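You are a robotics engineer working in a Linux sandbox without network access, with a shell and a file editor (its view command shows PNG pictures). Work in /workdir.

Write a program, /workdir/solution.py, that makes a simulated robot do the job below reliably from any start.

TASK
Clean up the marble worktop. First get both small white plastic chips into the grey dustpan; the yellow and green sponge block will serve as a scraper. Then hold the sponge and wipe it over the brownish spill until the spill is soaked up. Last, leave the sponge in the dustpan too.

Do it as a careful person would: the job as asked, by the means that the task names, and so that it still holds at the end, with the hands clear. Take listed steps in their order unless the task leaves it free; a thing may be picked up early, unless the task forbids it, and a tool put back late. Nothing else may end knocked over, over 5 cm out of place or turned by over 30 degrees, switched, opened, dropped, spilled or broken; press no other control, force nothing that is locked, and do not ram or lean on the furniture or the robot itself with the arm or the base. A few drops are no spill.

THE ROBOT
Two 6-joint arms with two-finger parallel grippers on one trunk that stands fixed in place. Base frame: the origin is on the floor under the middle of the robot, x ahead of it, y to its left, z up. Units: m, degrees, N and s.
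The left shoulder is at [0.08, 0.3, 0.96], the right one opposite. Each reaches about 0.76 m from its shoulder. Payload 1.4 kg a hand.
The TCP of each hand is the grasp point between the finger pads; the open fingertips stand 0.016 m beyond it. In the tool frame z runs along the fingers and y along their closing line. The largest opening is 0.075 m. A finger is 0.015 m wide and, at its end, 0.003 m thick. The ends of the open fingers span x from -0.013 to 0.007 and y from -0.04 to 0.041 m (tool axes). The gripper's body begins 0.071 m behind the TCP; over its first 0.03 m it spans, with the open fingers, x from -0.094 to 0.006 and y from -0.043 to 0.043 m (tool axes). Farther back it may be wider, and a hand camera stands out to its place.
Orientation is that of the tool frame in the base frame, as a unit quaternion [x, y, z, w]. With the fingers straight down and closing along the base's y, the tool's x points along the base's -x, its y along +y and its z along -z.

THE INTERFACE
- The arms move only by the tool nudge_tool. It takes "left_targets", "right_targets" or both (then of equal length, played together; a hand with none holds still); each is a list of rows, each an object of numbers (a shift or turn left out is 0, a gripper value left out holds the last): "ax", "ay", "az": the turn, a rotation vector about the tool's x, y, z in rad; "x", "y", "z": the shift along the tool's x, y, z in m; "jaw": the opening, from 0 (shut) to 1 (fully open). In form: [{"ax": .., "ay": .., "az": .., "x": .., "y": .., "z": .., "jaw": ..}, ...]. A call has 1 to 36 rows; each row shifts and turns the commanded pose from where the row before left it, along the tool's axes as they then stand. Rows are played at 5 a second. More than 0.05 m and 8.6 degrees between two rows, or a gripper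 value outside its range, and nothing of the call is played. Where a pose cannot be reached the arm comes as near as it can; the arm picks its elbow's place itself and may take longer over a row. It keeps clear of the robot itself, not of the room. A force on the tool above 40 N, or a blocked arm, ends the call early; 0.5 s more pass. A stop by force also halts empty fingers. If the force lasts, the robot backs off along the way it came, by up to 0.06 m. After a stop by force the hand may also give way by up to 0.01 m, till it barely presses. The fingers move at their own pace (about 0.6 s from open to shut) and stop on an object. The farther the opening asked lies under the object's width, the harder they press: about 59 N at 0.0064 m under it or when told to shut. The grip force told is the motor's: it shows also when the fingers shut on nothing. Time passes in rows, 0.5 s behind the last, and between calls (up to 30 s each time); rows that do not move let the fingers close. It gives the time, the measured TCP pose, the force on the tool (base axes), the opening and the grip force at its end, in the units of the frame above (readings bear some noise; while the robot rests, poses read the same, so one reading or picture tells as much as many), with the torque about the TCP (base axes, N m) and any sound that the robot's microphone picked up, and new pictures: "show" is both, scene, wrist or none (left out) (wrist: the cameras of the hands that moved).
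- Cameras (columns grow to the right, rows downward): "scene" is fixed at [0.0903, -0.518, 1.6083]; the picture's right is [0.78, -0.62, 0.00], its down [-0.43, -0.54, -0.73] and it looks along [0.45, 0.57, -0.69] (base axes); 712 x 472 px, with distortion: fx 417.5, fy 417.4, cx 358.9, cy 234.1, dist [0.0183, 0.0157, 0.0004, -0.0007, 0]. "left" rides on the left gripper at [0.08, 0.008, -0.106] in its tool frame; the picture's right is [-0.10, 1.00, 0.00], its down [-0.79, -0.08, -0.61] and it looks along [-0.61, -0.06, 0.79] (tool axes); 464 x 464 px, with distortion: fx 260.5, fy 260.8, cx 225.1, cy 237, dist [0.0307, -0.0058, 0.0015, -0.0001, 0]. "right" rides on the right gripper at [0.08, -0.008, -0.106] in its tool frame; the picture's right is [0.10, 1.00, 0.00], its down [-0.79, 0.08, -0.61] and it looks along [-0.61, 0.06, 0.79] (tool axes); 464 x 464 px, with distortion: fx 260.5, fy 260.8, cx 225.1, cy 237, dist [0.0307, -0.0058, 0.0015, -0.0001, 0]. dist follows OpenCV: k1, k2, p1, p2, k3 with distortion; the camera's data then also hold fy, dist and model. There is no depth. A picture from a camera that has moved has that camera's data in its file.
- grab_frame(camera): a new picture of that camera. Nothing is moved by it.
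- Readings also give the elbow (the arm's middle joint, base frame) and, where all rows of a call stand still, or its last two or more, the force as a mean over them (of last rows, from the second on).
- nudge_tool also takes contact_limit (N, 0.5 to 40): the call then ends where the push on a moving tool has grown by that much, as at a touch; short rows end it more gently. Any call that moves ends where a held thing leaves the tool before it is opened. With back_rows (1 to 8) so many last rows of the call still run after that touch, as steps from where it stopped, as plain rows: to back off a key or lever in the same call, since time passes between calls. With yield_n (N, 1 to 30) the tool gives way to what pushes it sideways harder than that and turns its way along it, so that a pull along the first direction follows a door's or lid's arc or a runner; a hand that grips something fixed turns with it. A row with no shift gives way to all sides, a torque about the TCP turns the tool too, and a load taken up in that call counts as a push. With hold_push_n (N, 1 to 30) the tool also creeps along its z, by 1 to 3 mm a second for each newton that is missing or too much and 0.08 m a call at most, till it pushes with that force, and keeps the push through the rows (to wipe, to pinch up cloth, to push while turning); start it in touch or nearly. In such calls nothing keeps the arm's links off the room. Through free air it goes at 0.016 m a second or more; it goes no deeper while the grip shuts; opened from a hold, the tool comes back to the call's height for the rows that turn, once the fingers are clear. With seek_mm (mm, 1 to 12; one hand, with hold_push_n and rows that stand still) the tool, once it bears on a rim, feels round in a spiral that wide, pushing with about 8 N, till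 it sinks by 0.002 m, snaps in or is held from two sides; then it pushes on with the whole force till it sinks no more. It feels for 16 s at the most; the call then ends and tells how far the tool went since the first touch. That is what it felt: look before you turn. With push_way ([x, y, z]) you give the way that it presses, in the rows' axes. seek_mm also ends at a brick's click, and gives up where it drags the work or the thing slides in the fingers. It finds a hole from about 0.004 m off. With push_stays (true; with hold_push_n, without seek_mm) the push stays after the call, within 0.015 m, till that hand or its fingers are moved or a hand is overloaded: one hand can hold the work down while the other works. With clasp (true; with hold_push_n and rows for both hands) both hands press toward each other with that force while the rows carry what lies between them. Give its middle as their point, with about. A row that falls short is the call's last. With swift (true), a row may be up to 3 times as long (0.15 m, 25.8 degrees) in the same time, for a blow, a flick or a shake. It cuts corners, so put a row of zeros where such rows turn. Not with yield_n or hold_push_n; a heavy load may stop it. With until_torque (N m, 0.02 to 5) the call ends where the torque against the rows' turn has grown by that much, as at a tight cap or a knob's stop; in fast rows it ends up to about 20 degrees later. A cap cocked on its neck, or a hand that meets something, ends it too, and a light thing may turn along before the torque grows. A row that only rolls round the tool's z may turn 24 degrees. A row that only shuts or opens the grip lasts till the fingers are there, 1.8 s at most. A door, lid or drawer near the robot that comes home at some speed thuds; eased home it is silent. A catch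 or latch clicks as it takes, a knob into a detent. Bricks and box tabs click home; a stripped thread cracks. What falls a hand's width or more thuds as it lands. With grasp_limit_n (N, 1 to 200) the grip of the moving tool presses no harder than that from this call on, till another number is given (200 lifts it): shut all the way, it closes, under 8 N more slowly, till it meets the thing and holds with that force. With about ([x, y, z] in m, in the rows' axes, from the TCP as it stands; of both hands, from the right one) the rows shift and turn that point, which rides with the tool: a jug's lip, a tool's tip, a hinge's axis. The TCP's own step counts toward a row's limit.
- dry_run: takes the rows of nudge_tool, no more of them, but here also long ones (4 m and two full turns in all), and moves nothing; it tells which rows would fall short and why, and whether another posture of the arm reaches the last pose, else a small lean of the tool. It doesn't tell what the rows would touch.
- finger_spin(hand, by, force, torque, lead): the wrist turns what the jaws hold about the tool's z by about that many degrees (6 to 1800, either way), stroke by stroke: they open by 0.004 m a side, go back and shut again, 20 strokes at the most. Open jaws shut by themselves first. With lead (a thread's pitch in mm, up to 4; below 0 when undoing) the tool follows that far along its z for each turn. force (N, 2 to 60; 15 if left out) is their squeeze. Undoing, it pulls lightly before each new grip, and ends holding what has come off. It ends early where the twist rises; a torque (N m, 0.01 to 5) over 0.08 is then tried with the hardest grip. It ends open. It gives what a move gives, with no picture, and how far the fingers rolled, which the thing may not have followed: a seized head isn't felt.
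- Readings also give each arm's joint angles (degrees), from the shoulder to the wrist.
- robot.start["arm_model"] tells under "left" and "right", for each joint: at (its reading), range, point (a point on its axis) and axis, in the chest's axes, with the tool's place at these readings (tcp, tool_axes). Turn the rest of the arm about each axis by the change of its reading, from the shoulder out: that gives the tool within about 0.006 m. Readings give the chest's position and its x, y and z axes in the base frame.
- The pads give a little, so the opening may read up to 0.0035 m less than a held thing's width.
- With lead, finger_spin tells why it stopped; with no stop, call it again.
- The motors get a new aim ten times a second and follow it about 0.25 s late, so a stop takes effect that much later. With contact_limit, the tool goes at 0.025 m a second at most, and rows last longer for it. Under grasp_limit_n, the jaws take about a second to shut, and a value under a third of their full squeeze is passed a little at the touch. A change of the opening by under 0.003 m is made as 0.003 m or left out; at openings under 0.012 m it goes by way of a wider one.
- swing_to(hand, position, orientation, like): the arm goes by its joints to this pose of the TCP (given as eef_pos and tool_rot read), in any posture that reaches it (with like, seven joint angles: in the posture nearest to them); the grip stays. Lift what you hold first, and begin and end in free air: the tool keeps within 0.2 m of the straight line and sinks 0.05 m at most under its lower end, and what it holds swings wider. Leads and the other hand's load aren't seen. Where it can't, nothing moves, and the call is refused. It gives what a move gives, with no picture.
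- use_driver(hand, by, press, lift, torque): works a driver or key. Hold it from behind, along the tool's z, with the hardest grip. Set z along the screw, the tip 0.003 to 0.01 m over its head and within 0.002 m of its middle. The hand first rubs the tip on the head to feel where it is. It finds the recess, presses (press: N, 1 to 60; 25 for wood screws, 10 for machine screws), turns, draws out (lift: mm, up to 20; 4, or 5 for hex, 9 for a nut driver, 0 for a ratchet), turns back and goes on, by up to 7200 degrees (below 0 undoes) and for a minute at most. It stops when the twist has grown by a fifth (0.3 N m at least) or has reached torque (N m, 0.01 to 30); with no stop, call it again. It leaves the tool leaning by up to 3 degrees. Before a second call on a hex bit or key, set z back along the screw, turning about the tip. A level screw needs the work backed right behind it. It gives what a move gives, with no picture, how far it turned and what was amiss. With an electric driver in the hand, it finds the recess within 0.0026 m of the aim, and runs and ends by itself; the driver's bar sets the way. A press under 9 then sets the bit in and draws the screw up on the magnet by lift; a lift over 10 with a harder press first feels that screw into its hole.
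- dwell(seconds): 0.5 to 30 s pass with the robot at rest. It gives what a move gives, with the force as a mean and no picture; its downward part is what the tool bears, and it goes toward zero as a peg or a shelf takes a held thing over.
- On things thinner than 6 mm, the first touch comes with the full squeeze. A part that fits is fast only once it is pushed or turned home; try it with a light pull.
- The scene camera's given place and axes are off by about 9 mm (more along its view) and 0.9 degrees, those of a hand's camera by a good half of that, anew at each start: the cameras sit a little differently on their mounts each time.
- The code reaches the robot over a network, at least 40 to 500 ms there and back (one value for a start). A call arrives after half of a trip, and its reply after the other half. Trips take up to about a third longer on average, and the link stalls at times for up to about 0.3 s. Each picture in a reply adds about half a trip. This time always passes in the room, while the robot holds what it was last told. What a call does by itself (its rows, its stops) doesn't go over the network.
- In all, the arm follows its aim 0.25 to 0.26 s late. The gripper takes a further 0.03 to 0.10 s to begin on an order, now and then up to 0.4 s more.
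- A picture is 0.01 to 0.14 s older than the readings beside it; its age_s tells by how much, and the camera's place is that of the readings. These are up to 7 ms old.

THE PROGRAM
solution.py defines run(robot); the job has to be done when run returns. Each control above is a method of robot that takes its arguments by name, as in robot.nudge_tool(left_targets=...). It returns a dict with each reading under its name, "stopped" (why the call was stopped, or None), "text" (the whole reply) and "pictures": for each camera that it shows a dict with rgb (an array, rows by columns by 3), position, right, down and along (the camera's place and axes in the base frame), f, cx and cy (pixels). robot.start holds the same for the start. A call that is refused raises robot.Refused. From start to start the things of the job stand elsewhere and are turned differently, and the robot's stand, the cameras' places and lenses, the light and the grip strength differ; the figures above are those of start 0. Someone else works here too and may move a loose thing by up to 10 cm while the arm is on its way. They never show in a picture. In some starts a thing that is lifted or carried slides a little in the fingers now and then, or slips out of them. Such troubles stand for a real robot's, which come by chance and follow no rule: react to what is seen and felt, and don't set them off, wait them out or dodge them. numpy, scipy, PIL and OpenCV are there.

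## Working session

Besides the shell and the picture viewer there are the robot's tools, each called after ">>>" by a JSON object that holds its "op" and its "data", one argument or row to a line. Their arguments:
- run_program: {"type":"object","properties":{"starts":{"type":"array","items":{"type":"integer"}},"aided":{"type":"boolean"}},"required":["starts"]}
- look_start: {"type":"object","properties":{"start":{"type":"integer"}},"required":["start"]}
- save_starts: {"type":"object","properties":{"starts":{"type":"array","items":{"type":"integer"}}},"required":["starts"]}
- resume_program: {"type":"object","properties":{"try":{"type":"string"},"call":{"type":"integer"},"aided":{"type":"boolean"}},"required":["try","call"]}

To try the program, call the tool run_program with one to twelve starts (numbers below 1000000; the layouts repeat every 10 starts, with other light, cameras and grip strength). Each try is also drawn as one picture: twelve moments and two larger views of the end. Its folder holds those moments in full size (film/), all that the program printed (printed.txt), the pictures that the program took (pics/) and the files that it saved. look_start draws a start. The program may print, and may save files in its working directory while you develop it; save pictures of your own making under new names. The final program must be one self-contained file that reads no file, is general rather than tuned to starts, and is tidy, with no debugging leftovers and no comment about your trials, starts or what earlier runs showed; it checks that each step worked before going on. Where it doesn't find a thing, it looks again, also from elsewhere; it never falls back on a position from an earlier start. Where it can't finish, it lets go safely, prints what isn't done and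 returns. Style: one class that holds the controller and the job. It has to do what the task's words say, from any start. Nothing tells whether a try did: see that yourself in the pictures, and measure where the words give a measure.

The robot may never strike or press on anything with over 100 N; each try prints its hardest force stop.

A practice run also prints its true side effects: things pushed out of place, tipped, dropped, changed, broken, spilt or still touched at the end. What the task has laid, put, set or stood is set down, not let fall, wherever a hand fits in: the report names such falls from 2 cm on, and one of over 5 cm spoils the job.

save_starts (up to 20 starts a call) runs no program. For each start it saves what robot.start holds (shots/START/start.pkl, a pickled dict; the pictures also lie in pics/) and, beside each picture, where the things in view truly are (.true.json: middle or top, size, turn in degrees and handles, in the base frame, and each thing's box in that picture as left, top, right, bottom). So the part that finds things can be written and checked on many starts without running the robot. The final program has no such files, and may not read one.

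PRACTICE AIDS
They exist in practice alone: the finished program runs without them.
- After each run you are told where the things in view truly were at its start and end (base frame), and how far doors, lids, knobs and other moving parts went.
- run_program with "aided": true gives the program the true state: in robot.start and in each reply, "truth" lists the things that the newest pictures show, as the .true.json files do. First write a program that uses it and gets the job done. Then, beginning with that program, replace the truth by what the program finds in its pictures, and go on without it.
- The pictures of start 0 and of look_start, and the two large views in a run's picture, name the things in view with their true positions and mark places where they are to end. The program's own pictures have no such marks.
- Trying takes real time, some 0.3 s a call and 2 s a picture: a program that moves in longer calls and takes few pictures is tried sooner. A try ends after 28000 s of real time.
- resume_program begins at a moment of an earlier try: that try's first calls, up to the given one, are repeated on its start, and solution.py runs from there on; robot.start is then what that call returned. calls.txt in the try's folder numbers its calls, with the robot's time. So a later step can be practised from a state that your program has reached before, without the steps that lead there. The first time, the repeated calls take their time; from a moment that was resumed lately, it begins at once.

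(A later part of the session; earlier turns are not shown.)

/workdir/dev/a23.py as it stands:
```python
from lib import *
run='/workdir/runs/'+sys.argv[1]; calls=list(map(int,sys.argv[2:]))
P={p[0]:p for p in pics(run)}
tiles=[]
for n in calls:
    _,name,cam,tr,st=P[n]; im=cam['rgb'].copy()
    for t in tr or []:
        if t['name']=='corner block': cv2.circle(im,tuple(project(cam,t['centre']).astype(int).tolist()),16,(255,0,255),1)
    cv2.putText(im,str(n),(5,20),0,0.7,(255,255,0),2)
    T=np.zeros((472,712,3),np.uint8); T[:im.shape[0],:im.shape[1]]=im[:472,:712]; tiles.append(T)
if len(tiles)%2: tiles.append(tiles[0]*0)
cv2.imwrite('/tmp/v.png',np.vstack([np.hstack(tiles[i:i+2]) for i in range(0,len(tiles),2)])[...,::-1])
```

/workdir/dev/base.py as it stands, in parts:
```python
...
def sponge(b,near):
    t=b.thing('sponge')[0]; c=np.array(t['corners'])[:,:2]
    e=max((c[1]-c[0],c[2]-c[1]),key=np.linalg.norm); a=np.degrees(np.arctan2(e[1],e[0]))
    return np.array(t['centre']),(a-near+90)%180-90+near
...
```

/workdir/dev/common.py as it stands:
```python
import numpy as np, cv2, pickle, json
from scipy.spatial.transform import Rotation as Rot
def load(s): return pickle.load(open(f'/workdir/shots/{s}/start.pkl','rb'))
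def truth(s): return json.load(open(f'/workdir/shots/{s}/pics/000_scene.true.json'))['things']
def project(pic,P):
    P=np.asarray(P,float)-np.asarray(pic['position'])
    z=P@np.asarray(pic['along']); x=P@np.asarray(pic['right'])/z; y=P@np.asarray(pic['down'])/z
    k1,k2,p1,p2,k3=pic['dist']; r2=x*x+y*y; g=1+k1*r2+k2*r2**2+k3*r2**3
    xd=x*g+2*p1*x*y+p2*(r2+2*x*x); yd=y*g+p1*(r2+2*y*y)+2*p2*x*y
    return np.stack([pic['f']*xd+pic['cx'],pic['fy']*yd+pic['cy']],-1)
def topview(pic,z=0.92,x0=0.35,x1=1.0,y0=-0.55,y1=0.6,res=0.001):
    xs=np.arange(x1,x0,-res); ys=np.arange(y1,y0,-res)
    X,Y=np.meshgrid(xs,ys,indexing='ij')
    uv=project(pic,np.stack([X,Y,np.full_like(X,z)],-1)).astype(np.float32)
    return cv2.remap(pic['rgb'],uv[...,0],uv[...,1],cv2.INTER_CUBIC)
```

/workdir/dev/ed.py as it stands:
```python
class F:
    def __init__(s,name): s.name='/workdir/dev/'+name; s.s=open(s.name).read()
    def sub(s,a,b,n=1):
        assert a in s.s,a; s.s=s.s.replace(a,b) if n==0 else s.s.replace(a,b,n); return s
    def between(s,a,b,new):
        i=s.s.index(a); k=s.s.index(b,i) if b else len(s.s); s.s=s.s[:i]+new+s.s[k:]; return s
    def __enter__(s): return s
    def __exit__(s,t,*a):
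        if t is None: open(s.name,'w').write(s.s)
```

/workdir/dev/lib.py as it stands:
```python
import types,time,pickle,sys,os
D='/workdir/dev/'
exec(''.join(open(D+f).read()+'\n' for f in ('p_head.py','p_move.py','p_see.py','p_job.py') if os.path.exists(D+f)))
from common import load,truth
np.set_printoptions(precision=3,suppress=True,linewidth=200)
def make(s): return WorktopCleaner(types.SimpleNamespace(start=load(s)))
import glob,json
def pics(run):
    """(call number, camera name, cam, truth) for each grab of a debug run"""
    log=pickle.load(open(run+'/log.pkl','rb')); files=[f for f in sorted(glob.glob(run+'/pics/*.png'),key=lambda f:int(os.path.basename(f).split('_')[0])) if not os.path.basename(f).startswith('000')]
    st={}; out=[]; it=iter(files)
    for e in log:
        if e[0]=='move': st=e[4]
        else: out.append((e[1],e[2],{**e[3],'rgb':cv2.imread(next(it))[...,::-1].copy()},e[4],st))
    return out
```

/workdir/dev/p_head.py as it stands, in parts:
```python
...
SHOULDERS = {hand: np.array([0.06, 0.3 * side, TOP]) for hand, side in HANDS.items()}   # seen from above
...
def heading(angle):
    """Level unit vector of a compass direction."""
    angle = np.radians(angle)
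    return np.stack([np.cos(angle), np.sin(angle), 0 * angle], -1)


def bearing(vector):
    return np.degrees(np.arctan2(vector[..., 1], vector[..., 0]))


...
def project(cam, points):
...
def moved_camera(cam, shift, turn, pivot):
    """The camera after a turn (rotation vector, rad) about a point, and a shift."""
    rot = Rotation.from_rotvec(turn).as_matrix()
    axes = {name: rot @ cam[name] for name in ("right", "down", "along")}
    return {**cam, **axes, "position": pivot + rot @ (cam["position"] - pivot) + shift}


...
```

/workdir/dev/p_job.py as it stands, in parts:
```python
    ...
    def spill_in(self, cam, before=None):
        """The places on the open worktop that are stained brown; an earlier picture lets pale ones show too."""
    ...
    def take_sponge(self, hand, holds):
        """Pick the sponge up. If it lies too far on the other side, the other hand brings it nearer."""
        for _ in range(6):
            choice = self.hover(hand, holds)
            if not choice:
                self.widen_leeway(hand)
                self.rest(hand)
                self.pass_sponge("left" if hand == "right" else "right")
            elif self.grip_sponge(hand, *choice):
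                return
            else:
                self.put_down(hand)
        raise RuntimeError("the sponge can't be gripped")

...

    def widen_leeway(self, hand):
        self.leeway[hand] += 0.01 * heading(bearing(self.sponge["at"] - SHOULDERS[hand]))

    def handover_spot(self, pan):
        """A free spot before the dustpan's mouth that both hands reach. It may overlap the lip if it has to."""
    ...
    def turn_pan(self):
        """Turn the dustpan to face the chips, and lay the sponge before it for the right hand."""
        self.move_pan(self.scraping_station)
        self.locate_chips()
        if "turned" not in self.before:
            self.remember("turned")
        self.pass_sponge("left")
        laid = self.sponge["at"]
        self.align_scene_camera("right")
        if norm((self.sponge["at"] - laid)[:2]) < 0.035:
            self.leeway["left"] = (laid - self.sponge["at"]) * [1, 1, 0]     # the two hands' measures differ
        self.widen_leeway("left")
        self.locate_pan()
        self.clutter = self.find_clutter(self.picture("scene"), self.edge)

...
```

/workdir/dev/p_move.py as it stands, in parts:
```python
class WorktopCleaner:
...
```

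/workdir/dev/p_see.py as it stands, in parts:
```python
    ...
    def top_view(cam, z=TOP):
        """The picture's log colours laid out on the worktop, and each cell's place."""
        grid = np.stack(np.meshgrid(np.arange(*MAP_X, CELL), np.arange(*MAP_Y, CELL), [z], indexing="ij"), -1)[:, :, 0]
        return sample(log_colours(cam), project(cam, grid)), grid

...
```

```bash
cd /workdir/dev && sed -n 384,425p ../runs/050_start101/dbg.txt | sed -E 's/ rot \[[^]]*\]//' | cut -c1-110; tail -1 ../runs/050_start101/dbg.txt | cut -c1-260; python3 a23.py 050_start101 318 321 >/dev/null; python3 - <<'E'
from lib import *
import re
run='/workdir/runs/050_start101'; P={p[0]:p for p in pics(run)}; snaps=pickle.load(open(run+'/snaps.pkl','rb'))
j=make(101); j.__dict__.update(pickle.loads(snaps[318])); j.state.update(P[318][4])
cam=moved_camera(P[318][2],j.scene_error[:3],j.scene_error[3:],P[318][2]['position'])
st=j.spill_in(cam,j.before['home']); print(st.min(0),st.max(0),j.spill.min(0),j.spill.max(0))
im=cam['rgb'].copy(); im2=im.copy()
for u,v in project(cam,st).astype(int): im2[v,u]=(255,0,255)
c=project(cam,j.spill.mean(0)).astype(int)
crop=lambda a: cv2.resize(a[c[1]-70:c[1]+70,c[0]-70:c[0]+70],(464,464),interpolation=cv2.INTER_CUBIC)
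cv2.imwrite('/tmp/v.png',np.hstack([crop(j.before['home']['rgb']),crop(im),crop(im2),P[321][2]['rgb']])[...,::-1])
E
```

```text
 [303] l True at [0.551 0.116 0.966] err [  0.  -1. -11.] F [7.8, -3.9, 2.2] w 0.0371
     TRUE sponge [0.568, 0.123, 0.956]   0.976
 [304] holds_sponge -> True 6.2 
 [305] l True at [0.551 0.116 0.962] err [0. 0. 2.] F [6.2, -2.2, 0.6] w 0.0371
 [306] l press [0.554 0.116 0.946] F [3.1, -2.0, 2.2] w 0.0371
 [307] l True at [0.575 0.115 0.943] err [24. -1. -3.] F [7.5, -2.0, 4.4] w 0.0374
 [308] l True at [0.556 0.137 0.939] err [ 5. -2. -4.] F [7.9, -3.0, 5.6] w 0.0374
 [309] l True at [0.551 0.163 0.939] err [ 0.  1. -0.] F [5.9, -1.3, 6.2] w 0.0374
 [310] l True at [0.551 0.187 0.939] err [-0.  1.  0.] F [8.1, -1.7, 5.9] w 0.0374
 [311] l False at [0.525 0.193 0.953] err [-26.   6. -34.] F [-7.3, 2.5, -3.4] w 0.0371
 [312] l True at [0.549 0.187 0.975] err [ -1.  -0. -12.] F [4.8, -2.0, 1.3] w 0.0371
 [313] l True at [0.551 0.186 0.99 ] err [ 0. -1.  3.] F [3.3, -1.5, 0.1] w 0.0371
     TRUE sponge [0.568, 0.191, 0.979]   0.999
 [314] holds_sponge -> True 6.5 
[314 480s] lookout left <(745, 3)>
 [315] l True at [0.551 0.186 1.001] err [ 0.  0. -3.] F [0.1, -0.6, -2.5] w 0.0371
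 [316] l True at [0.555 0.445 1.016] err [-0. -1. 12.] F [-6.4, -2.4, -2.7] w 0.0371
     TRUE sponge [0.57, 0.444, 1.005]   1.024
 [317] holds_sponge -> True 6.7 
[318] spill_in -> <(152, 3)>  
[318 484s] wipe <(152, 3)>
 [319] l True at [0.626 0.16  1.007] err [0. 0. 3.] F [-12.1, 3.8, -6.0] w 0.0371
 [320] l True at [0.657 0.151 0.986] err [ 2. -1.  9.] F [-7.8, 2.9, -1.9] w 0.0371
     TRUE sponge [0.652, 0.164, 0.938]   0.957
 [321] holds_sponge -> True 6.2 
  !! 322 stopped in row 3 (left hand): the force on the tool passed its limit at 40 N (the readings are from a
 [322] l False at [0.657 0.153 0.979] err [ 2.  1. 19.] F [-12.5, 3.6, -7.8] w 0.0371
 [323] l press [0.665 0.15  0.963] F [13.0, -3.8, 3.0] w 0.0371
 [324] l True at [0.651 0.153 0.953] err [ -3.   1. -10.] F [4.4, -1.7, 1.8] w 0.0371
 [325] l True at [0.657 0.157 0.949] err [ 2. -3. -4.] F [7.6, -2.7, 4.1] w 0.0371
 [326] l True at [0.641 0.162 0.971] err [ -1.   1. -16.] F [5.8, -2.8, -0.3] w 0.0371
 [327] l True at [0.642 0.161 1.001] err [-1.  0. 14.] F [-7.9, 2.3, -3.7] w 0.0371
     TRUE sponge [0.655, 0.165, 0.989]   1.009
 [328] holds_sponge -> True 6.2 
[328 497s] lookout left <(745, 3)>
 [329] l True at [0.557 0.448 0.997] err [ 2.  1. -7.] F [6.3, 2.0, 1.9] w 0.0371
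     TRUE sponge [0.572, 0.446, 0.984]   1.004
 [330] holds_sponge -> True 6.3 
[331] spill_in -> []  
[332] find_pan -> [ 0.623 -0.06   2.   ]  
[332] chips_in -> ([ 0.599 -0.075  0.92 ], [ 0.576 -0.003  0.92 ])  
[332] spot_in_pan -> [  0.59   -0.002 -13.   ]  
mounts {'left': array([-0.009, -0.003,  0.   ]), 'right': array([ 0.001,  0.002, -0.007])} leans {'left': array([-0.358,  3.964,  0.086]), 'right': array([ 4.056, -1.178, -3.756])} sinks {'left': np.float64(0.019995492759271816), 'right': np.float64(0.01183463
[0.672 0.144 0.92 ] [0.71  0.168 0.92 ] [0.584 0.108 0.92 ] [0.656 0.166 0.92 ]
```

View /tmp/v.png

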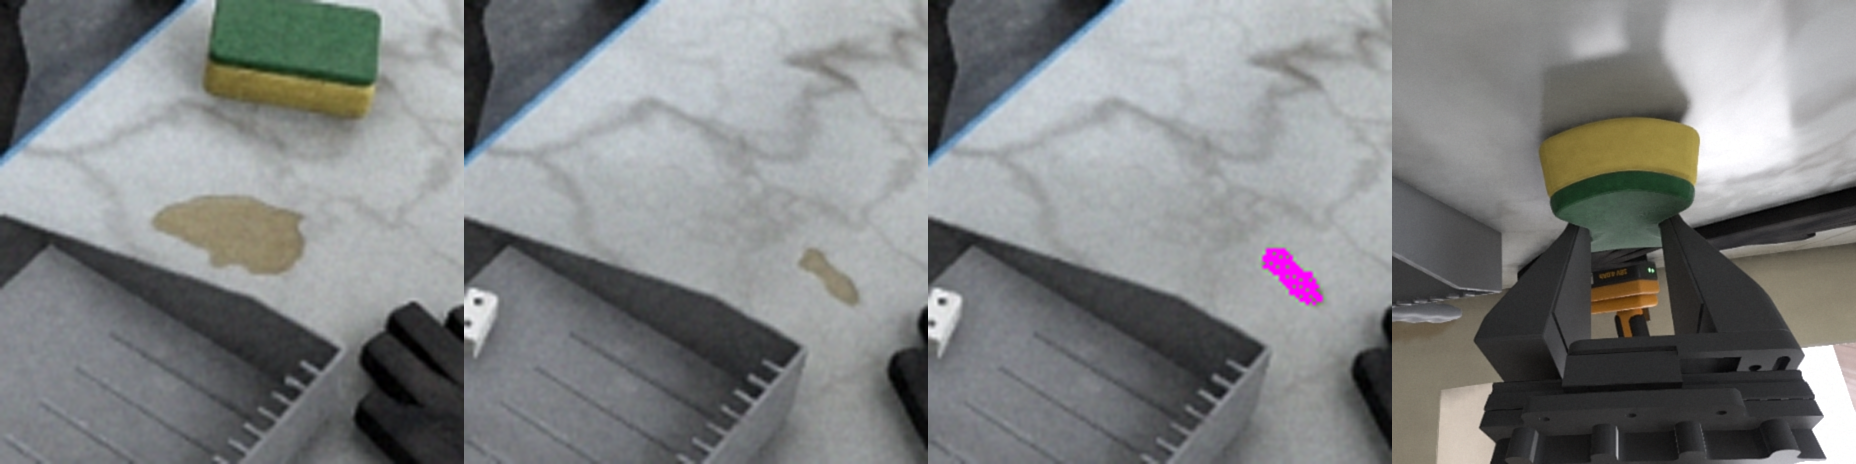

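```bash
cd /workdir/dev && python3 - <<'E'
from ed import F
with F('p_job.py') as f:
    f.sub('''        self.widen_leeway("left")
''','')
    f.sub('''    def widen_leeway(self, hand):
        self.leeway[hand] += 0.01 * heading(bearing(self.sponge["at"] - SHOULDERS[hand]))

''','')
    f.sub('''                self.widen_leeway(hand)
''','''                self.leeway[hand] += 0.012 * heading(bearing(self.sponge["at"] - SHOULDERS[hand]))
''')
E
for d in ../runs/045_* ../runs/049_* ../runs/050_*; do echo -n "$(basename $d): "; grep -o "spill_in -> .*" $d/dbg.txt | sed -E 's/spill_in -> //; s/<\(([0-9]+), 3\)>/\1/' | tr -d ' ' | tr '\n' ' '; echo; done | paste - - - | column -t -s$'\t'
cat > a28.py <<'E'
# a28.py RUN : first and last scene pictures of each try (no log needed), as top views
from lib import *
tiles=[]
for run in sorted(glob.glob(f'/workdir/runs/{sys.argv[1]}_*')):
    fs=sorted(glob.glob(run+'/pics/*_scene.png'),key=lambda f:int(os.path.basename(f).split('_')[0]))
    meta=json.load(open(fs[0][:-4]+'.json')); cam={k:np.array(v) if isinstance(v,list) else v for k,v in meta.items()}
    pair=[]
    for f in (fs[1],fs[-1]):
        v,g=WorktopCleaner.top_view({**cam,'rgb':cv2.imread(f)[...,::-1].copy()})
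        pair.append(np.clip(np.nan_to_num(np.exp(v)-8)[35:205,195:465][::-1,::-1],0,255).astype(np.uint8))
    t=np.ascontiguousarray(np.hstack(pair)); cv2.putText(t,run.split('start')[1],(3,14),0,0.5,(255,255,0),1); tiles.append(t)
while len(tiles)%3: tiles.append(tiles[0]*0)
cv2.imwrite('/tmp/v.png',np.vstack([np.hstack(tiles[i:i+3]) for i in range(0,len(tiles),3)])[...,::-1])
E
python3 a28.py 050
```

```text
bash: column: command not found
```

View /tmp/v.png

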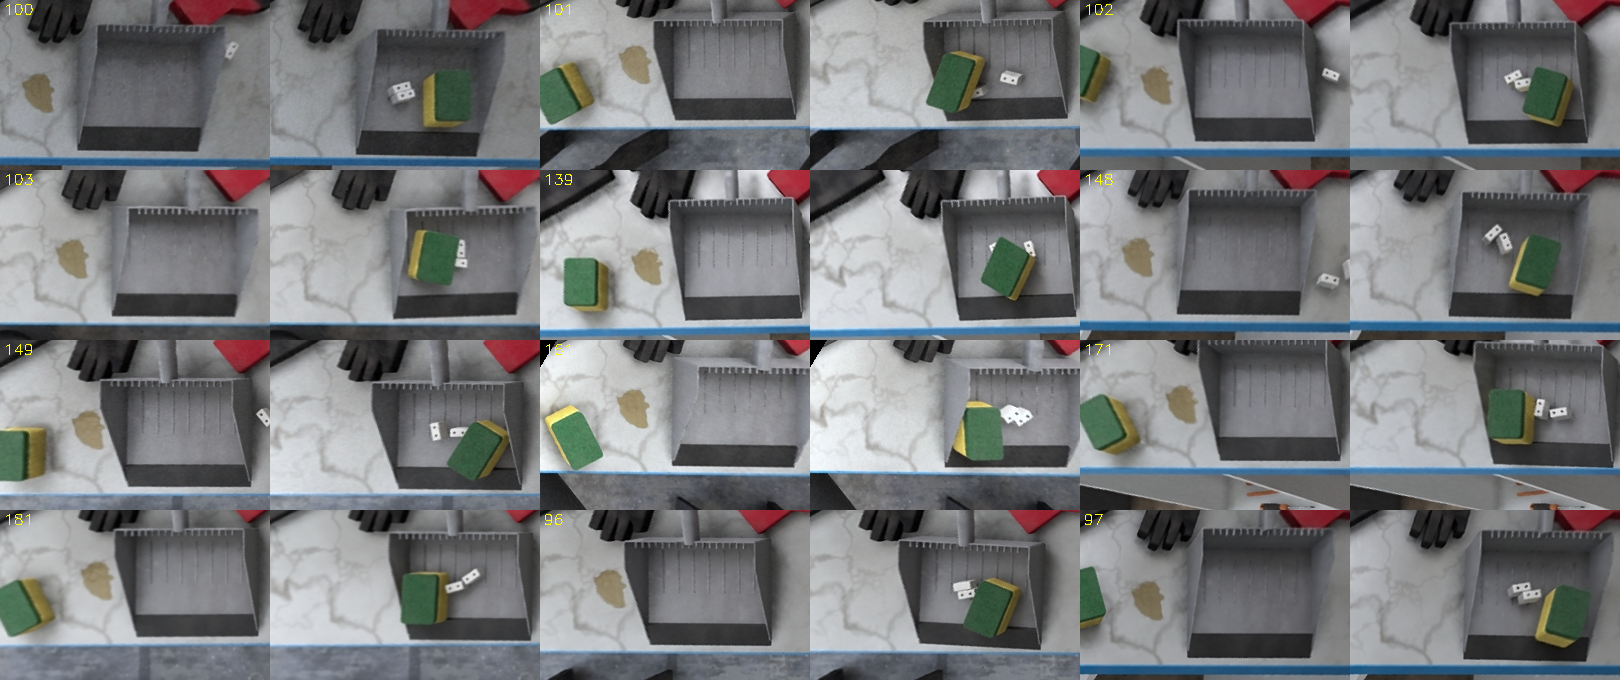

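```bash
cd /workdir/dev && ./build.sh && python3 -m py_compile ../solution.py && wc -l ../solution.py && awk 'length>120' ../solution.py | wc -l; cat build.sh; wc -l p_*.py debug.py
```

```text
1416 ../solution.py
0
#!/bin/bash
# build.sh [debug|verbose]
cd /workdir/dev
python3 - "$1" <<'P'
import sys
parts=[open(f).read().strip('\n') for f in ('p_head.py','p_move.py','p_see.py','p_job.py')]
s=parts[0]+'\n\n\n'+'\n\n'.join(parts[1:])+'\n'
if sys.argv[1]: s+='VERBOSE=%s\n'%(sys.argv[1]=='verbose')+open('debug.py').read()
open('../solution.py','w').write(s); compile(s,'s','exec')
P
  180 p_head.py
  821 p_job.py
  191 p_move.py
  221 p_see.py
   68 debug.py
 1481 total
```

```bash
cd /workdir && sed -n 1,420p solution.py
```

```text
"""Clean the worktop: scrape both chips into the dustpan, wipe up the spill, stow the sponge.

The dustpan opens toward the worktop's edge, so the hands first turn it to face the chips.
The sponge goes to the right hand by way of the worktop, and that hand scrapes the chips in.
The dustpan is put back; then the left hand wipes up the spill and lays the sponge in the pan.

Lengths are in metres and angles in degrees, in the base frame. A tool attitude is an azimuth
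(the compass direction that the fingers point to) and a tilt (forward from straight down).
"""
from itertools import product

import cv2
import numpy as np
from numpy.linalg import norm
from scipy.optimize import least_squares
from scipy.spatial.transform import Rotation

TOP = 0.92                                   # height of the worktop
SPONGE = np.array([0.092, 0.063, 0.031])     # length, width, height
PAD = 0.008                                  # thickness of the sponge's green layer
CHIP = np.array([0.034, 0.016, 0.016])
PAN_HALF_DEPTH, PAN_HALF_WIDTH = 0.11, 0.122
PAN = 2 * np.array([PAN_HALF_DEPTH, PAN_HALF_WIDTH])
PAN_LIP, PAN_FLOOR, PAN_WALL, PAN_HANDLE = 0.041, 0.004, 0.046, 0.233
MAP_X, MAP_Y, CELL = (0.34, 0.90), (-0.60, 0.66), 0.002   # the top view's extent and cell size
UP = np.array([0.0, 0.0, 1.0])

HANDS = {"left": 1, "right": -1}             # with the sign of each one's side
SHOULDERS = {hand: np.array([0.06, 0.3 * side, TOP]) for hand, side in HANDS.items()}   # seen from above
JOINTS = [0, 1, 3, 4, 5, 6]                  # the readings of the six joints that move
JOINT_MARGINS = np.array([2, 2, 31, 7, 2, 2])  # kept from the joints' ends; most at the stretched elbow
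ARM_RADIUS = 0.055
CAMERA = np.array([0.08, 0.0, -0.106])       # a hand camera and the open fingertips, in tool axes
FINGERTIPS = np.array([[0.004, -0.039, 0.0155], [0.004, 0.039, 0.0155]])

CLEAR = TOP + 0.105                          # a TCP this high passes over the dustpan
GRIP_HEIGHT = 0.024                          # of the TCP above the sponge's foot
OVER_CHIPS, OVER_PAN = 0.052, 0.074          # how high the sponge's foot is carried to pass over these
DROOP = 0.005                                # how much lower the sponge hangs once it is lifted
ALOFT = TOP + 0.022                          # a sponge with its foot this high doesn't lie on anything
SPONGE_OPENING = 0.48                        # squeezed any narrower, the sponge rolls over between the fingers
SPONGE_SQUEEZE, SCRAPE_FORCE, WIPE_FORCE, HOLD_FORCE = 12, 2, 3, 12   # N
STROKE_SHAPES = list(product(range(40, 151, 10), (12, 24), (-45, 35),
                             (-0.07, -0.045, -0.02, 0.005, 0.03), (-0.01, 0.006, 0.022)))
STROKE_DEPTHS = (0.12, 0.105, 0.09)          # how far behind the dustpan's lip a chip is left
OBLIQUE = (-42, 50)                          # the widest ways across the lip, from the dustpan's axis
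LAST_STEPS = 3                               # a stroke's poses across the lip, and again beyond it
# Holds on the sponge, the best first: the hand's tilt, and how far the TCP lies behind the sponge's middle.
HOLDS = [(36, 0.012), (42, 0.012), (30, 0.012), (22, 0.012), (12, 0.012), (45, 0.012), (45, 0.026)]
FAR_HOLDS = [(42, 0.012), (45, 0.012), (45, 0.026), (45, 0.037)]   # with more tilt the camera would scrape
# Pinches on the dustpan's wall, the best first: the depth from the lip, and the hand's tilt.
PAN_GRIPS = [(0.13, 36), (0.115, 38), (0.13, 43), (0.11, 44), (0.095, 45), (0.08, 45)]
SPARE_PAN_GRIPS = [(0.13, 22), (0.13, 8), (0.09, 25), (0.17, 40), (0.17, 22), (0.065, 45), (0.05, 45)]
PAN_LIFT = 0.03                              # how high the dustpan is carried
PAN_ROOM = 0.222                             # how far from the edge the turned dustpan may reach


def heading(angle):
    """Level unit vector of a compass direction."""
    angle = np.radians(angle)
    return np.stack([np.cos(angle), np.sin(angle), 0 * angle], -1)


def bearing(vector):
    return np.degrees(np.arctan2(vector[..., 1], vector[..., 0]))


def nearest_turn(angle, to, period=180):
    """The equivalent of an angle that lies nearest to another."""
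    return (angle - to + period / 2) % period - period / 2 + to


def attitude(azimuth, tilt):
    return Rotation.from_euler("ZY", [azimuth, -tilt], degrees=True).as_matrix() @ np.diag([-1.0, 1.0, -1.0])


def turn_between(start, end, axes=np.eye(3)):
    """The rotation vector from one attitude to another, in the first one's axes unless these are given."""
    return axes @ Rotation.from_matrix(start.T @ end).as_rotvec()


def placed(points, x, y, yaw):
    """Points of a thing's own frame in the base frame, for one pose or arrays of poses."""
    x, y, yaw = (np.asarray(v, float)[..., None] for v in (x, y, np.radians(yaw)))
    a, b, h = np.asarray(points, float).T
    return np.stack(np.broadcast_arrays(x + a * np.cos(yaw) - b * np.sin(yaw),
                                        y + a * np.sin(yaw) + b * np.cos(yaw), TOP + h), -1)


def relative(points, x, y, yaw):
    """The reverse of placed, on the level: how far points lie ahead of a pose and to its left."""
    x, y, yaw = (np.asarray(v, float)[..., None] for v in (x, y, np.radians(yaw)))
    dx, dy = np.asarray(points)[..., 0] - x, np.asarray(points)[..., 1] - y
    return dx * np.cos(yaw) + dy * np.sin(yaw), dy * np.cos(yaw) - dx * np.sin(yaw)


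def gaps(points, x, y, yaw, size=SPONGE):
    """Distances of points from the outline of a sponge, or another box, at this pose or these poses."""
    ahead, left = np.abs(relative(np.reshape(points, (-1, 3)), x, y, yaw))
    return np.hypot(np.maximum(ahead - size[0] / 2, 0), np.maximum(left - size[1] / 2, 0))


def holding(x, y, azimuth, hold, height):
    """The tool pose that holds the sponge's middle at x, y, with the TCP at a height over the worktop."""
    tilt, back = hold
    return placed([(-back, 0, height)], x, y, azimuth)[0], attitude(azimuth, tilt)


def rounded_box(length, width, low, high, radius=0.006):
    """Outline points of an upright box with rounded corners."""
    ring = [np.sign(heading(q + 45)) * [length / 2 - radius, width / 2 - radius, 0] + radius * heading(q + a)
            for q in (0, 90, 180, 270) for a in (0, 30, 60, 90)]
    return np.vstack([np.array(ring) + h * UP for h in (low, high)])


def project(cam, points):
    rel = np.asarray(points, float) - cam["position"]
    depth = np.maximum(rel @ cam["along"], 1e-3)
    x, y = rel @ cam["right"] / depth, rel @ cam["down"] / depth
    k1, k2, p1, p2, k3 = cam["dist"]
    r2 = np.minimum(x * x + y * y, 3.0)
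    gain = 1 + r2 * (k1 + r2 * (k2 + r2 * k3))
    u = x * gain + 2 * p1 * x * y + p2 * (r2 + 2 * x * x)
    v = y * gain + p1 * (r2 + 2 * y * y) + 2 * p2 * x * y
    return np.stack([cam["f"] * u + cam["cx"], cam["fy"] * v + cam["cy"]], -1)


def cast(cam, pixels, z):
    """Where the rays through these pixels meet a level plane."""
    matrix = np.array([[cam["f"], 0, cam["cx"]], [0, cam["fy"], cam["cy"]], [0, 0, 1]])
    flat = cv2.undistortPoints(np.asarray(pixels, float).reshape(-1, 1, 2), matrix, np.asarray(cam["dist"]))[:, 0]
    rays = flat[:, :1] * cam["right"] + flat[:, 1:] * cam["down"] + cam["along"]
    return cam["position"] + rays * (z - cam["position"][2]) / np.minimum(rays[:, 2:], -1e-3)


def sample(image, pixels):
    """Image values at fractional pixels of any array shape; NaN outside the image."""
    pixels = np.asarray(pixels, np.float32)
    flat = pixels.reshape(-1, 2)
    rows = np.resize(flat, (len(flat) // 1024 + 1, 1024, 2))
    values = cv2.remap(image, rows, None, cv2.INTER_LINEAR, borderValue=(np.nan,) * 4)
    return values.reshape(-1, *image.shape[2:])[:len(flat)].reshape(pixels.shape[:-1] + image.shape[2:])


def moved_camera(cam, shift, turn, pivot):
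    """The camera after a turn (rotation vector, rad) about a point, and a shift."""
    rot = Rotation.from_rotvec(turn).as_matrix()
    axes = {name: rot @ cam[name] for name in ("right", "down", "along")}
    return {**cam, **axes, "position": pivot + rot @ (cam["position"] - pivot) + shift}


def log_colours(cam):
    """The picture's log colours, without the cast that its nearly grey parts show."""
    colours = np.log(cam["rgb"].astype(np.float32) + 8)
    unclipped = colours[::4, ::4][cam["rgb"][::4, ::4].max(2) < 245]
    tints = unclipped - unclipped.mean(1, keepdims=True)
    return colours - np.median(tints[np.abs(tints).max(1) < 0.18], 0)


def fine_detail(rgb):
    """How much brighter than its surroundings each pixel is."""
    grey = cv2.GaussianBlur(cv2.cvtColor(np.ascontiguousarray(rgb), cv2.COLOR_RGB2GRAY), (0, 0), 0.8)
    return np.log((grey + 8.0) / (cv2.medianBlur(grey, 31) + 8.0))


def blobs(mask, least):
    """Masks of the connected patches with at least so many pixels, the largest first."""
    count, labels, stats, _ = cv2.connectedComponentsWithStats(mask.astype(np.uint8))
    order = sorted(range(1, count), key=lambda i: -stats[i, cv2.CC_STAT_AREA])
    return [labels == i for i in order if stats[i, cv2.CC_STAT_AREA] >= least]


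def morph(mask, operation, size):
    disc = cv2.getStructuringElement(cv2.MORPH_ELLIPSE, (size, size))
    return cv2.morphologyEx(mask.astype(np.uint8), operation, disc) > 0


def around(mask, speck, width):
    """The surroundings of a mask, without its specks."""
    return morph(morph(mask, cv2.MORPH_OPEN, speck), cv2.MORPH_DILATE, width)


class WorktopCleaner:
    def __init__(self, robot):
        self.robot = robot
        self.state = dict(robot.start)
        self.mounts = {hand: np.zeros(3) for hand in HANDS}   # hand cameras' offsets, in tool axes
        self.leans = {hand: np.zeros(3) for hand in HANDS}    # hands' true attitudes less their readings
        self.sinks = {hand: 0.007 for hand in HANDS}          # how far the hands lie below their readings
        self.leeway = {hand: np.zeros(3) for hand in HANDS}   # how far beyond a handover spot each has to reach
        self.sightings = []                 # scene pixels of places that a hand has measured
        self.scene_error = np.zeros(6)      # shift and turn that put the scene camera right
        self.edge = None                    # x of the worktop's front edge
        self.pan = self.pan_home = None     # x, y and yaw
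        self.pan_untouched = True
        self.chips, self.clutter, self.spill = [], [], None
        self.tried = []                     # the earlier strokes: each one's chip and first azimuth
        self.before = {}                    # scene pictures from before the dustpan and the chips were moved
        self.sponge = None                  # where it was last seen or left
        self.grip = None                    # how the sponge is held
        self.undone = {"chips": "scrape the chips into the dustpan and put it back",
                       "spill": "wipe up the spill", "sponge": "leave the sponge in the dustpan"}

    # ------------------------------------------------------------------ arms

    def pose(self, hand):
        position = self.state[f"{hand}_eef_pos"] - self.sinks[hand] * UP
        return position, Rotation.from_quat(self.state[f"{hand}_tool_rot"]).as_matrix()

    def joints(self, hand):
        return np.radians(self.state[f"{hand}_joint angles"])[JOINTS]

    def chain(self, hand, joints):
        """The tool's pose at these joint angles, with each joint's axis and a point on it."""
        model = self.robot.start["arm_model"][hand]
        turn, shift = np.array(self.state["chest axes"], float).T, self.state["chest position"] - self.sinks[hand] * UP
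        axes, points = [], []
        for i, angle in zip(JOINTS, joints):
            axis, point = np.array(model["axis"][i]), np.array(model["point"][i])
            axes.append(turn @ axis)
            points.append(turn @ point + shift)
            turn = turn @ cv2.Rodrigues(axis * (angle - np.radians(model["at"][i])))[0]
            shift = points[-1] - turn @ point
        return (turn @ model["tcp"] + shift, turn @ np.array(model["tool_axes"]).T), np.array(axes), np.array(points)

    def solve(self, hand, pose):
        """Joint angles for a pose, or None if it is not well within reach."""
        model = self.robot.start["arm_model"][hand]
        low, high = np.radians(np.array(model["range"])[JOINTS].T + [JOINT_MARGINS, -JOINT_MARGINS])
        joints = np.radians(model["at"])[JOINTS]
        for _ in range(40):
            (position, rotation), axes, points = self.chain(hand, joints)
            miss = np.r_[pose[0] - position, 0.3 * turn_between(rotation, pose[1], rotation)]
            if norm(miss) < 5e-4:
                return joints
            jacobian = np.vstack([np.cross(axes, position - points).T, 0.3 * axes.T])
            step = jacobian.T @ np.linalg.solve(jacobian @ jacobian.T + 1e-4 * np.eye(6), miss)
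            joints = np.clip(joints + step * min(1, 0.4 / np.abs(step).max()), low, high)
        return None

    def reaches(self, hand, poses):
        return all(self.solve(hand, pose) is not None for pose in poses)

    def first_in_reach(self, hand, poses):
        """The first of these poses that the hand reaches, or else the last."""
        return next((pose for pose in poses if self.reaches(hand, [pose])), poses[-1])

    def hidden(self, cam, places, postures=None, radius=ARM_RADIUS):
        """Which places the arms and a held sponge hide from a camera, now or at the given joint angles."""
        balls = []
        for hand, joints in (postures or {hand: self.joints(hand) for hand in HANDS}).items():
            (position, rotation), _, points = self.chain(hand, joints)
            spine = [*points[1:], position - 0.04 * rotation[:, 2], position + rotation @ CAMERA]
            balls += [np.linspace(a, b, 7) for a, b in zip(spine, spine[1:])]
            if self.grip and self.grip["hand"] == hand:
                balls.append(position + 0.02 * rotation[:, 2])
        balls = np.vstack(balls) - cam["position"]
        rays = np.asarray(places) - cam["position"]
        along = (rays / norm(rays, axis=-1, keepdims=True)) @ balls.T
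        return (((balls ** 2).sum(1) - along ** 2 < radius ** 2) & (along > 0.15)).any(-1)

    def play(self, hand, rows, **options):
        """Run rows; False if something stopped them."""
        for first in range(0, len(rows), 36):
            self.state.update(self.robot.nudge_tool(**{f"{hand}_targets": rows[first:first + 36]}, **options))
            if self.state["stopped"]:
                return False
        return True

    def jaws(self, hand, opening, squeeze=200):
        """Open or shut the fingers; gives the width that they come to."""
        self.play(hand, [{"jaw": opening}, {"x": 0.0}], grasp_limit_n=squeeze)
        return self.state[f"{hand}_width"]

    def squeezes_sponge(self, hand):
        return self.state[f"{hand}_grip_force"] > 1.5 and self.state[f"{hand}_width"] > 0.015

    def follow(self, hand, poses, step=0.03, **options):
        """Move through poses in straight lines; True if the hand gets to the last.

        The rows start from the measured pose, so each call also makes up for the arm's sag and lag.
        If the soft sponge is reported lost while the fingers still squeeze it, the move goes on.
        """
        for _ in range(4):
            position, rotation = self.pose(hand)
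            rows, places, goals = [], [], []
            for i, (goal, facing) in enumerate(poses):
                way, turn = goal - position, turn_between(rotation, facing)
                count = int(max(norm(way), 0.32 * norm(turn)) / step) + 1
                for _ in range(count):
                    row = np.r_[rotation.T @ way, turn] / count
                    rows.append(dict(zip(("x", "y", "z", "ax", "ay", "az"), row.tolist())))
                    position, rotation = position + way / count, rotation @ cv2.Rodrigues(turn / count)[0]
                    places.append(position)
                    goals.append(i)
            if self.play(hand, rows, **options):
                return norm(self.pose(hand)[0] - position) < 0.025
            if not ("left the tool" in self.state["stopped"] and self.squeezes_sponge(hand)):
                break
            poses = poses[goals[np.argmin(norm(places - self.pose(hand)[0], axis=1))]:]
        return False

    @staticmethod
    def pressing(rotation, force):
        """The options that keep a tool pressed straight down, during a call and after it."""
        return {"hold_push_n": force, "push_way": (rotation.T @ -UP).tolist(), "push_stays": True}

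    def press(self, hand, force):
        """Press straight down and keep that up; more gently if the touch stops the hand."""
        for share in (1, 0.6):
            if self.play(hand, [{"x": 0.0}] * 10, **self.pressing(self.pose(hand)[1], share * force)):
                return

    def slide(self, hand, poses, force, step):
        """Move through poses on the level, pressed on what lies under the tool."""
        position, rotation = self.pose(hand)
        level = [(np.r_[goal[:2], position[2]], facing) for goal, facing in poses]
        return self.follow(hand, level, step, **self.pressing(rotation, force))

    def settle(self, hand, pose, tolerance, step=0.02, tries=4):
        """Move to a pose in free air, and correct until the hand reads it."""
        for _ in range(tries):
            if not self.follow(hand, [pose], step):
                return False
            if np.abs(self.pose(hand)[0] - pose[0]).max() < tolerance:
                break
        return True

    def travel(self, hand, pose):
        """Swing to a pose by the joints, which keeps them in range, without sinking on the way."""
        start, end = self.joints(hand), self.solve(hand, pose)
        if end is None:
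            return False
        floor = [-np.inf, -np.inf, min(self.pose(hand)[0][2], pose[0][2])]
        count = int(np.degrees(np.abs(end - start)).max() / 7) + 1
        way = [self.chain(hand, joints)[0] for joints in np.linspace(start, end, count + 1)[1:-1]]
        way = [(np.maximum(position, floor), rotation) for position, rotation in way]
        return self.follow(hand, way + [pose], 0.045)

    def above(self, hand, pose, height):
        """A pose at about this height over the given one, drawn back as far as the reach needs."""
        back = heading(bearing(self.chain(hand, self.joints(hand))[2][0] - pose[0]))
        for lower, inward in (*product((0, 0.015, 0.03), (0, 0.015, 0.03)), (0.03, 0.06)):
            lifted = np.r_[pose[0][:2], max(height - lower, pose[0][2])] + inward * back, pose[1]
            if self.reaches(hand, [lifted]):
                return lifted
        return pose

    def rise(self, hand, height):
        """Lift the hand to about a height, at first straight up; True if it gets there."""
        position, rotation = self.pose(hand)
        first = position + np.clip(height - position[2], 0, 0.022) * UP, rotation
        top = self.above(hand, first, height)
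        way = [first, top] if self.reaches(hand, [first]) else [top]
        for _ in range(4):
            if self.pose(hand)[0][2] > top[0][2] - 0.012:
                return True
            self.follow(hand, way, 0.022)
            way = [top]
        return self.pose(hand)[0][2] > min(top[0][2] - 0.012, TOP + 0.07)

    def go(self, hand, pose, height=CLEAR):
        """Rise to a height, cross over to a pose and come down to it; True if the hand gets there."""
        over = self.above(hand, pose, height)
        return (self.rise(hand, height) and self.travel(hand, over)
                and (norm(over[0] - pose[0]) < 0.002 or self.follow(hand, [pose])))

    def rest(self, hand):
        """Take an empty hand aside, out of the other's way and of the scene camera's view."""
        way = 65 * HANDS[hand]
        pose = SHOULDERS[hand] + (CLEAR - TOP) * UP + 0.25 * heading(way), attitude(way, 20)
        if norm(self.pose(hand)[0] - pose[0]) > 0.03 and not any(self.go(hand, pose) for _ in range(3)):
            raise RuntimeError(f"the {hand} arm is blocked")

    # ------------------------------------------------------------------ reading pictures

    @staticmethod
    def top_view(cam, z=TOP):
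        """The picture's log colours laid out on the worktop, and each cell's place."""
        grid = np.stack(np.meshgrid(np.arange(*MAP_X, CELL), np.arange(*MAP_Y, CELL), [z], indexing="ij"), -1)[:, :, 0]
        return sample(log_colours(cam), project(cam, grid)), grid

    def find_edge(self, cam):
        """The worktop's front edge, from its blue band: x as a polynomial of y."""
        view, grid = self.top_view(cam)
        view = cv2.GaussianBlur(view, (9, 1), 0)
        blue = np.nan_to_num(view[..., 2] - view[..., 0])
        step = np.zeros_like(blue)
        step[:-3] = np.clip(blue[:-3] - blue[3:], 0, 0.3) * (blue[:-3] > 0.12)
        ys = grid[0, :, 1]
        lines = [(slope, x) for slope in np.arange(-0.12, 0.121, 0.005) for x in np.arange(0.37, 0.62, CELL)]
        rows = np.rint((np.array(lines) @ np.stack([ys, np.ones_like(ys)]) - MAP_X[0]) / CELL).astype(int)
        scores = step[rows.clip(0, len(step) - 1), np.arange(len(ys))].mean(1)
        slope, x = lines[int(np.argmax(scores))]
        return np.array([slope, x + 0.003]) if scores.max() > 0.03 else None

    def find_clutter(self, cam, edge):
        """Places at the back of the worktop that are too dark or too colourful for marble."""
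        view, grid = (cells[::3, ::3] for cells in self.top_view(cam))
        shade = view.mean(2) - np.nanmedian(view)
        return grid[((np.ptp(view, axis=2) > 0.5) | (shade < -0.9)) & (np.abs(grid[..., 0] - edge - 0.27) < 0.07)
                    & (np.abs(grid[..., 1] + 0.25) < 0.27)]

    @staticmethod
    def fingertip_shift(wide, narrow, pose):
        """A hand camera's offset in tool axes, from pictures with wide and narrow jaws, or None."""
        position, rotation = pose
        darker = (log_colours(narrow) - log_colours(wide)).max(2) > 0.25
        rows, columns = np.indices(darker.shape)
        tips = position + FINGERTIPS @ rotation.T
        seen = []
        for tip, root in zip(project(wide, tips), project(wide, tips - 0.02 * rotation[:, 2])):
            finger = blobs(darker & (np.hypot(columns - tip[0], rows - tip[1]) < 36), 40)
            if not finger:
                return None
            pixels = np.argwhere(finger[0])[:, ::-1]
            seen.append(pixels[np.argsort(pixels @ (root - tip))[:5]].mean(0))
        fit = least_squares(lambda shift: np.r_[(project(wide, tips - rotation @ shift) - seen).ravel(), shift / 0.003],
                            np.zeros(3), x_scale=0.005)
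        return fit.x if np.abs(fit.fun[:4]).max() < 3.5 and norm(fit.x) < 0.02 else None
```

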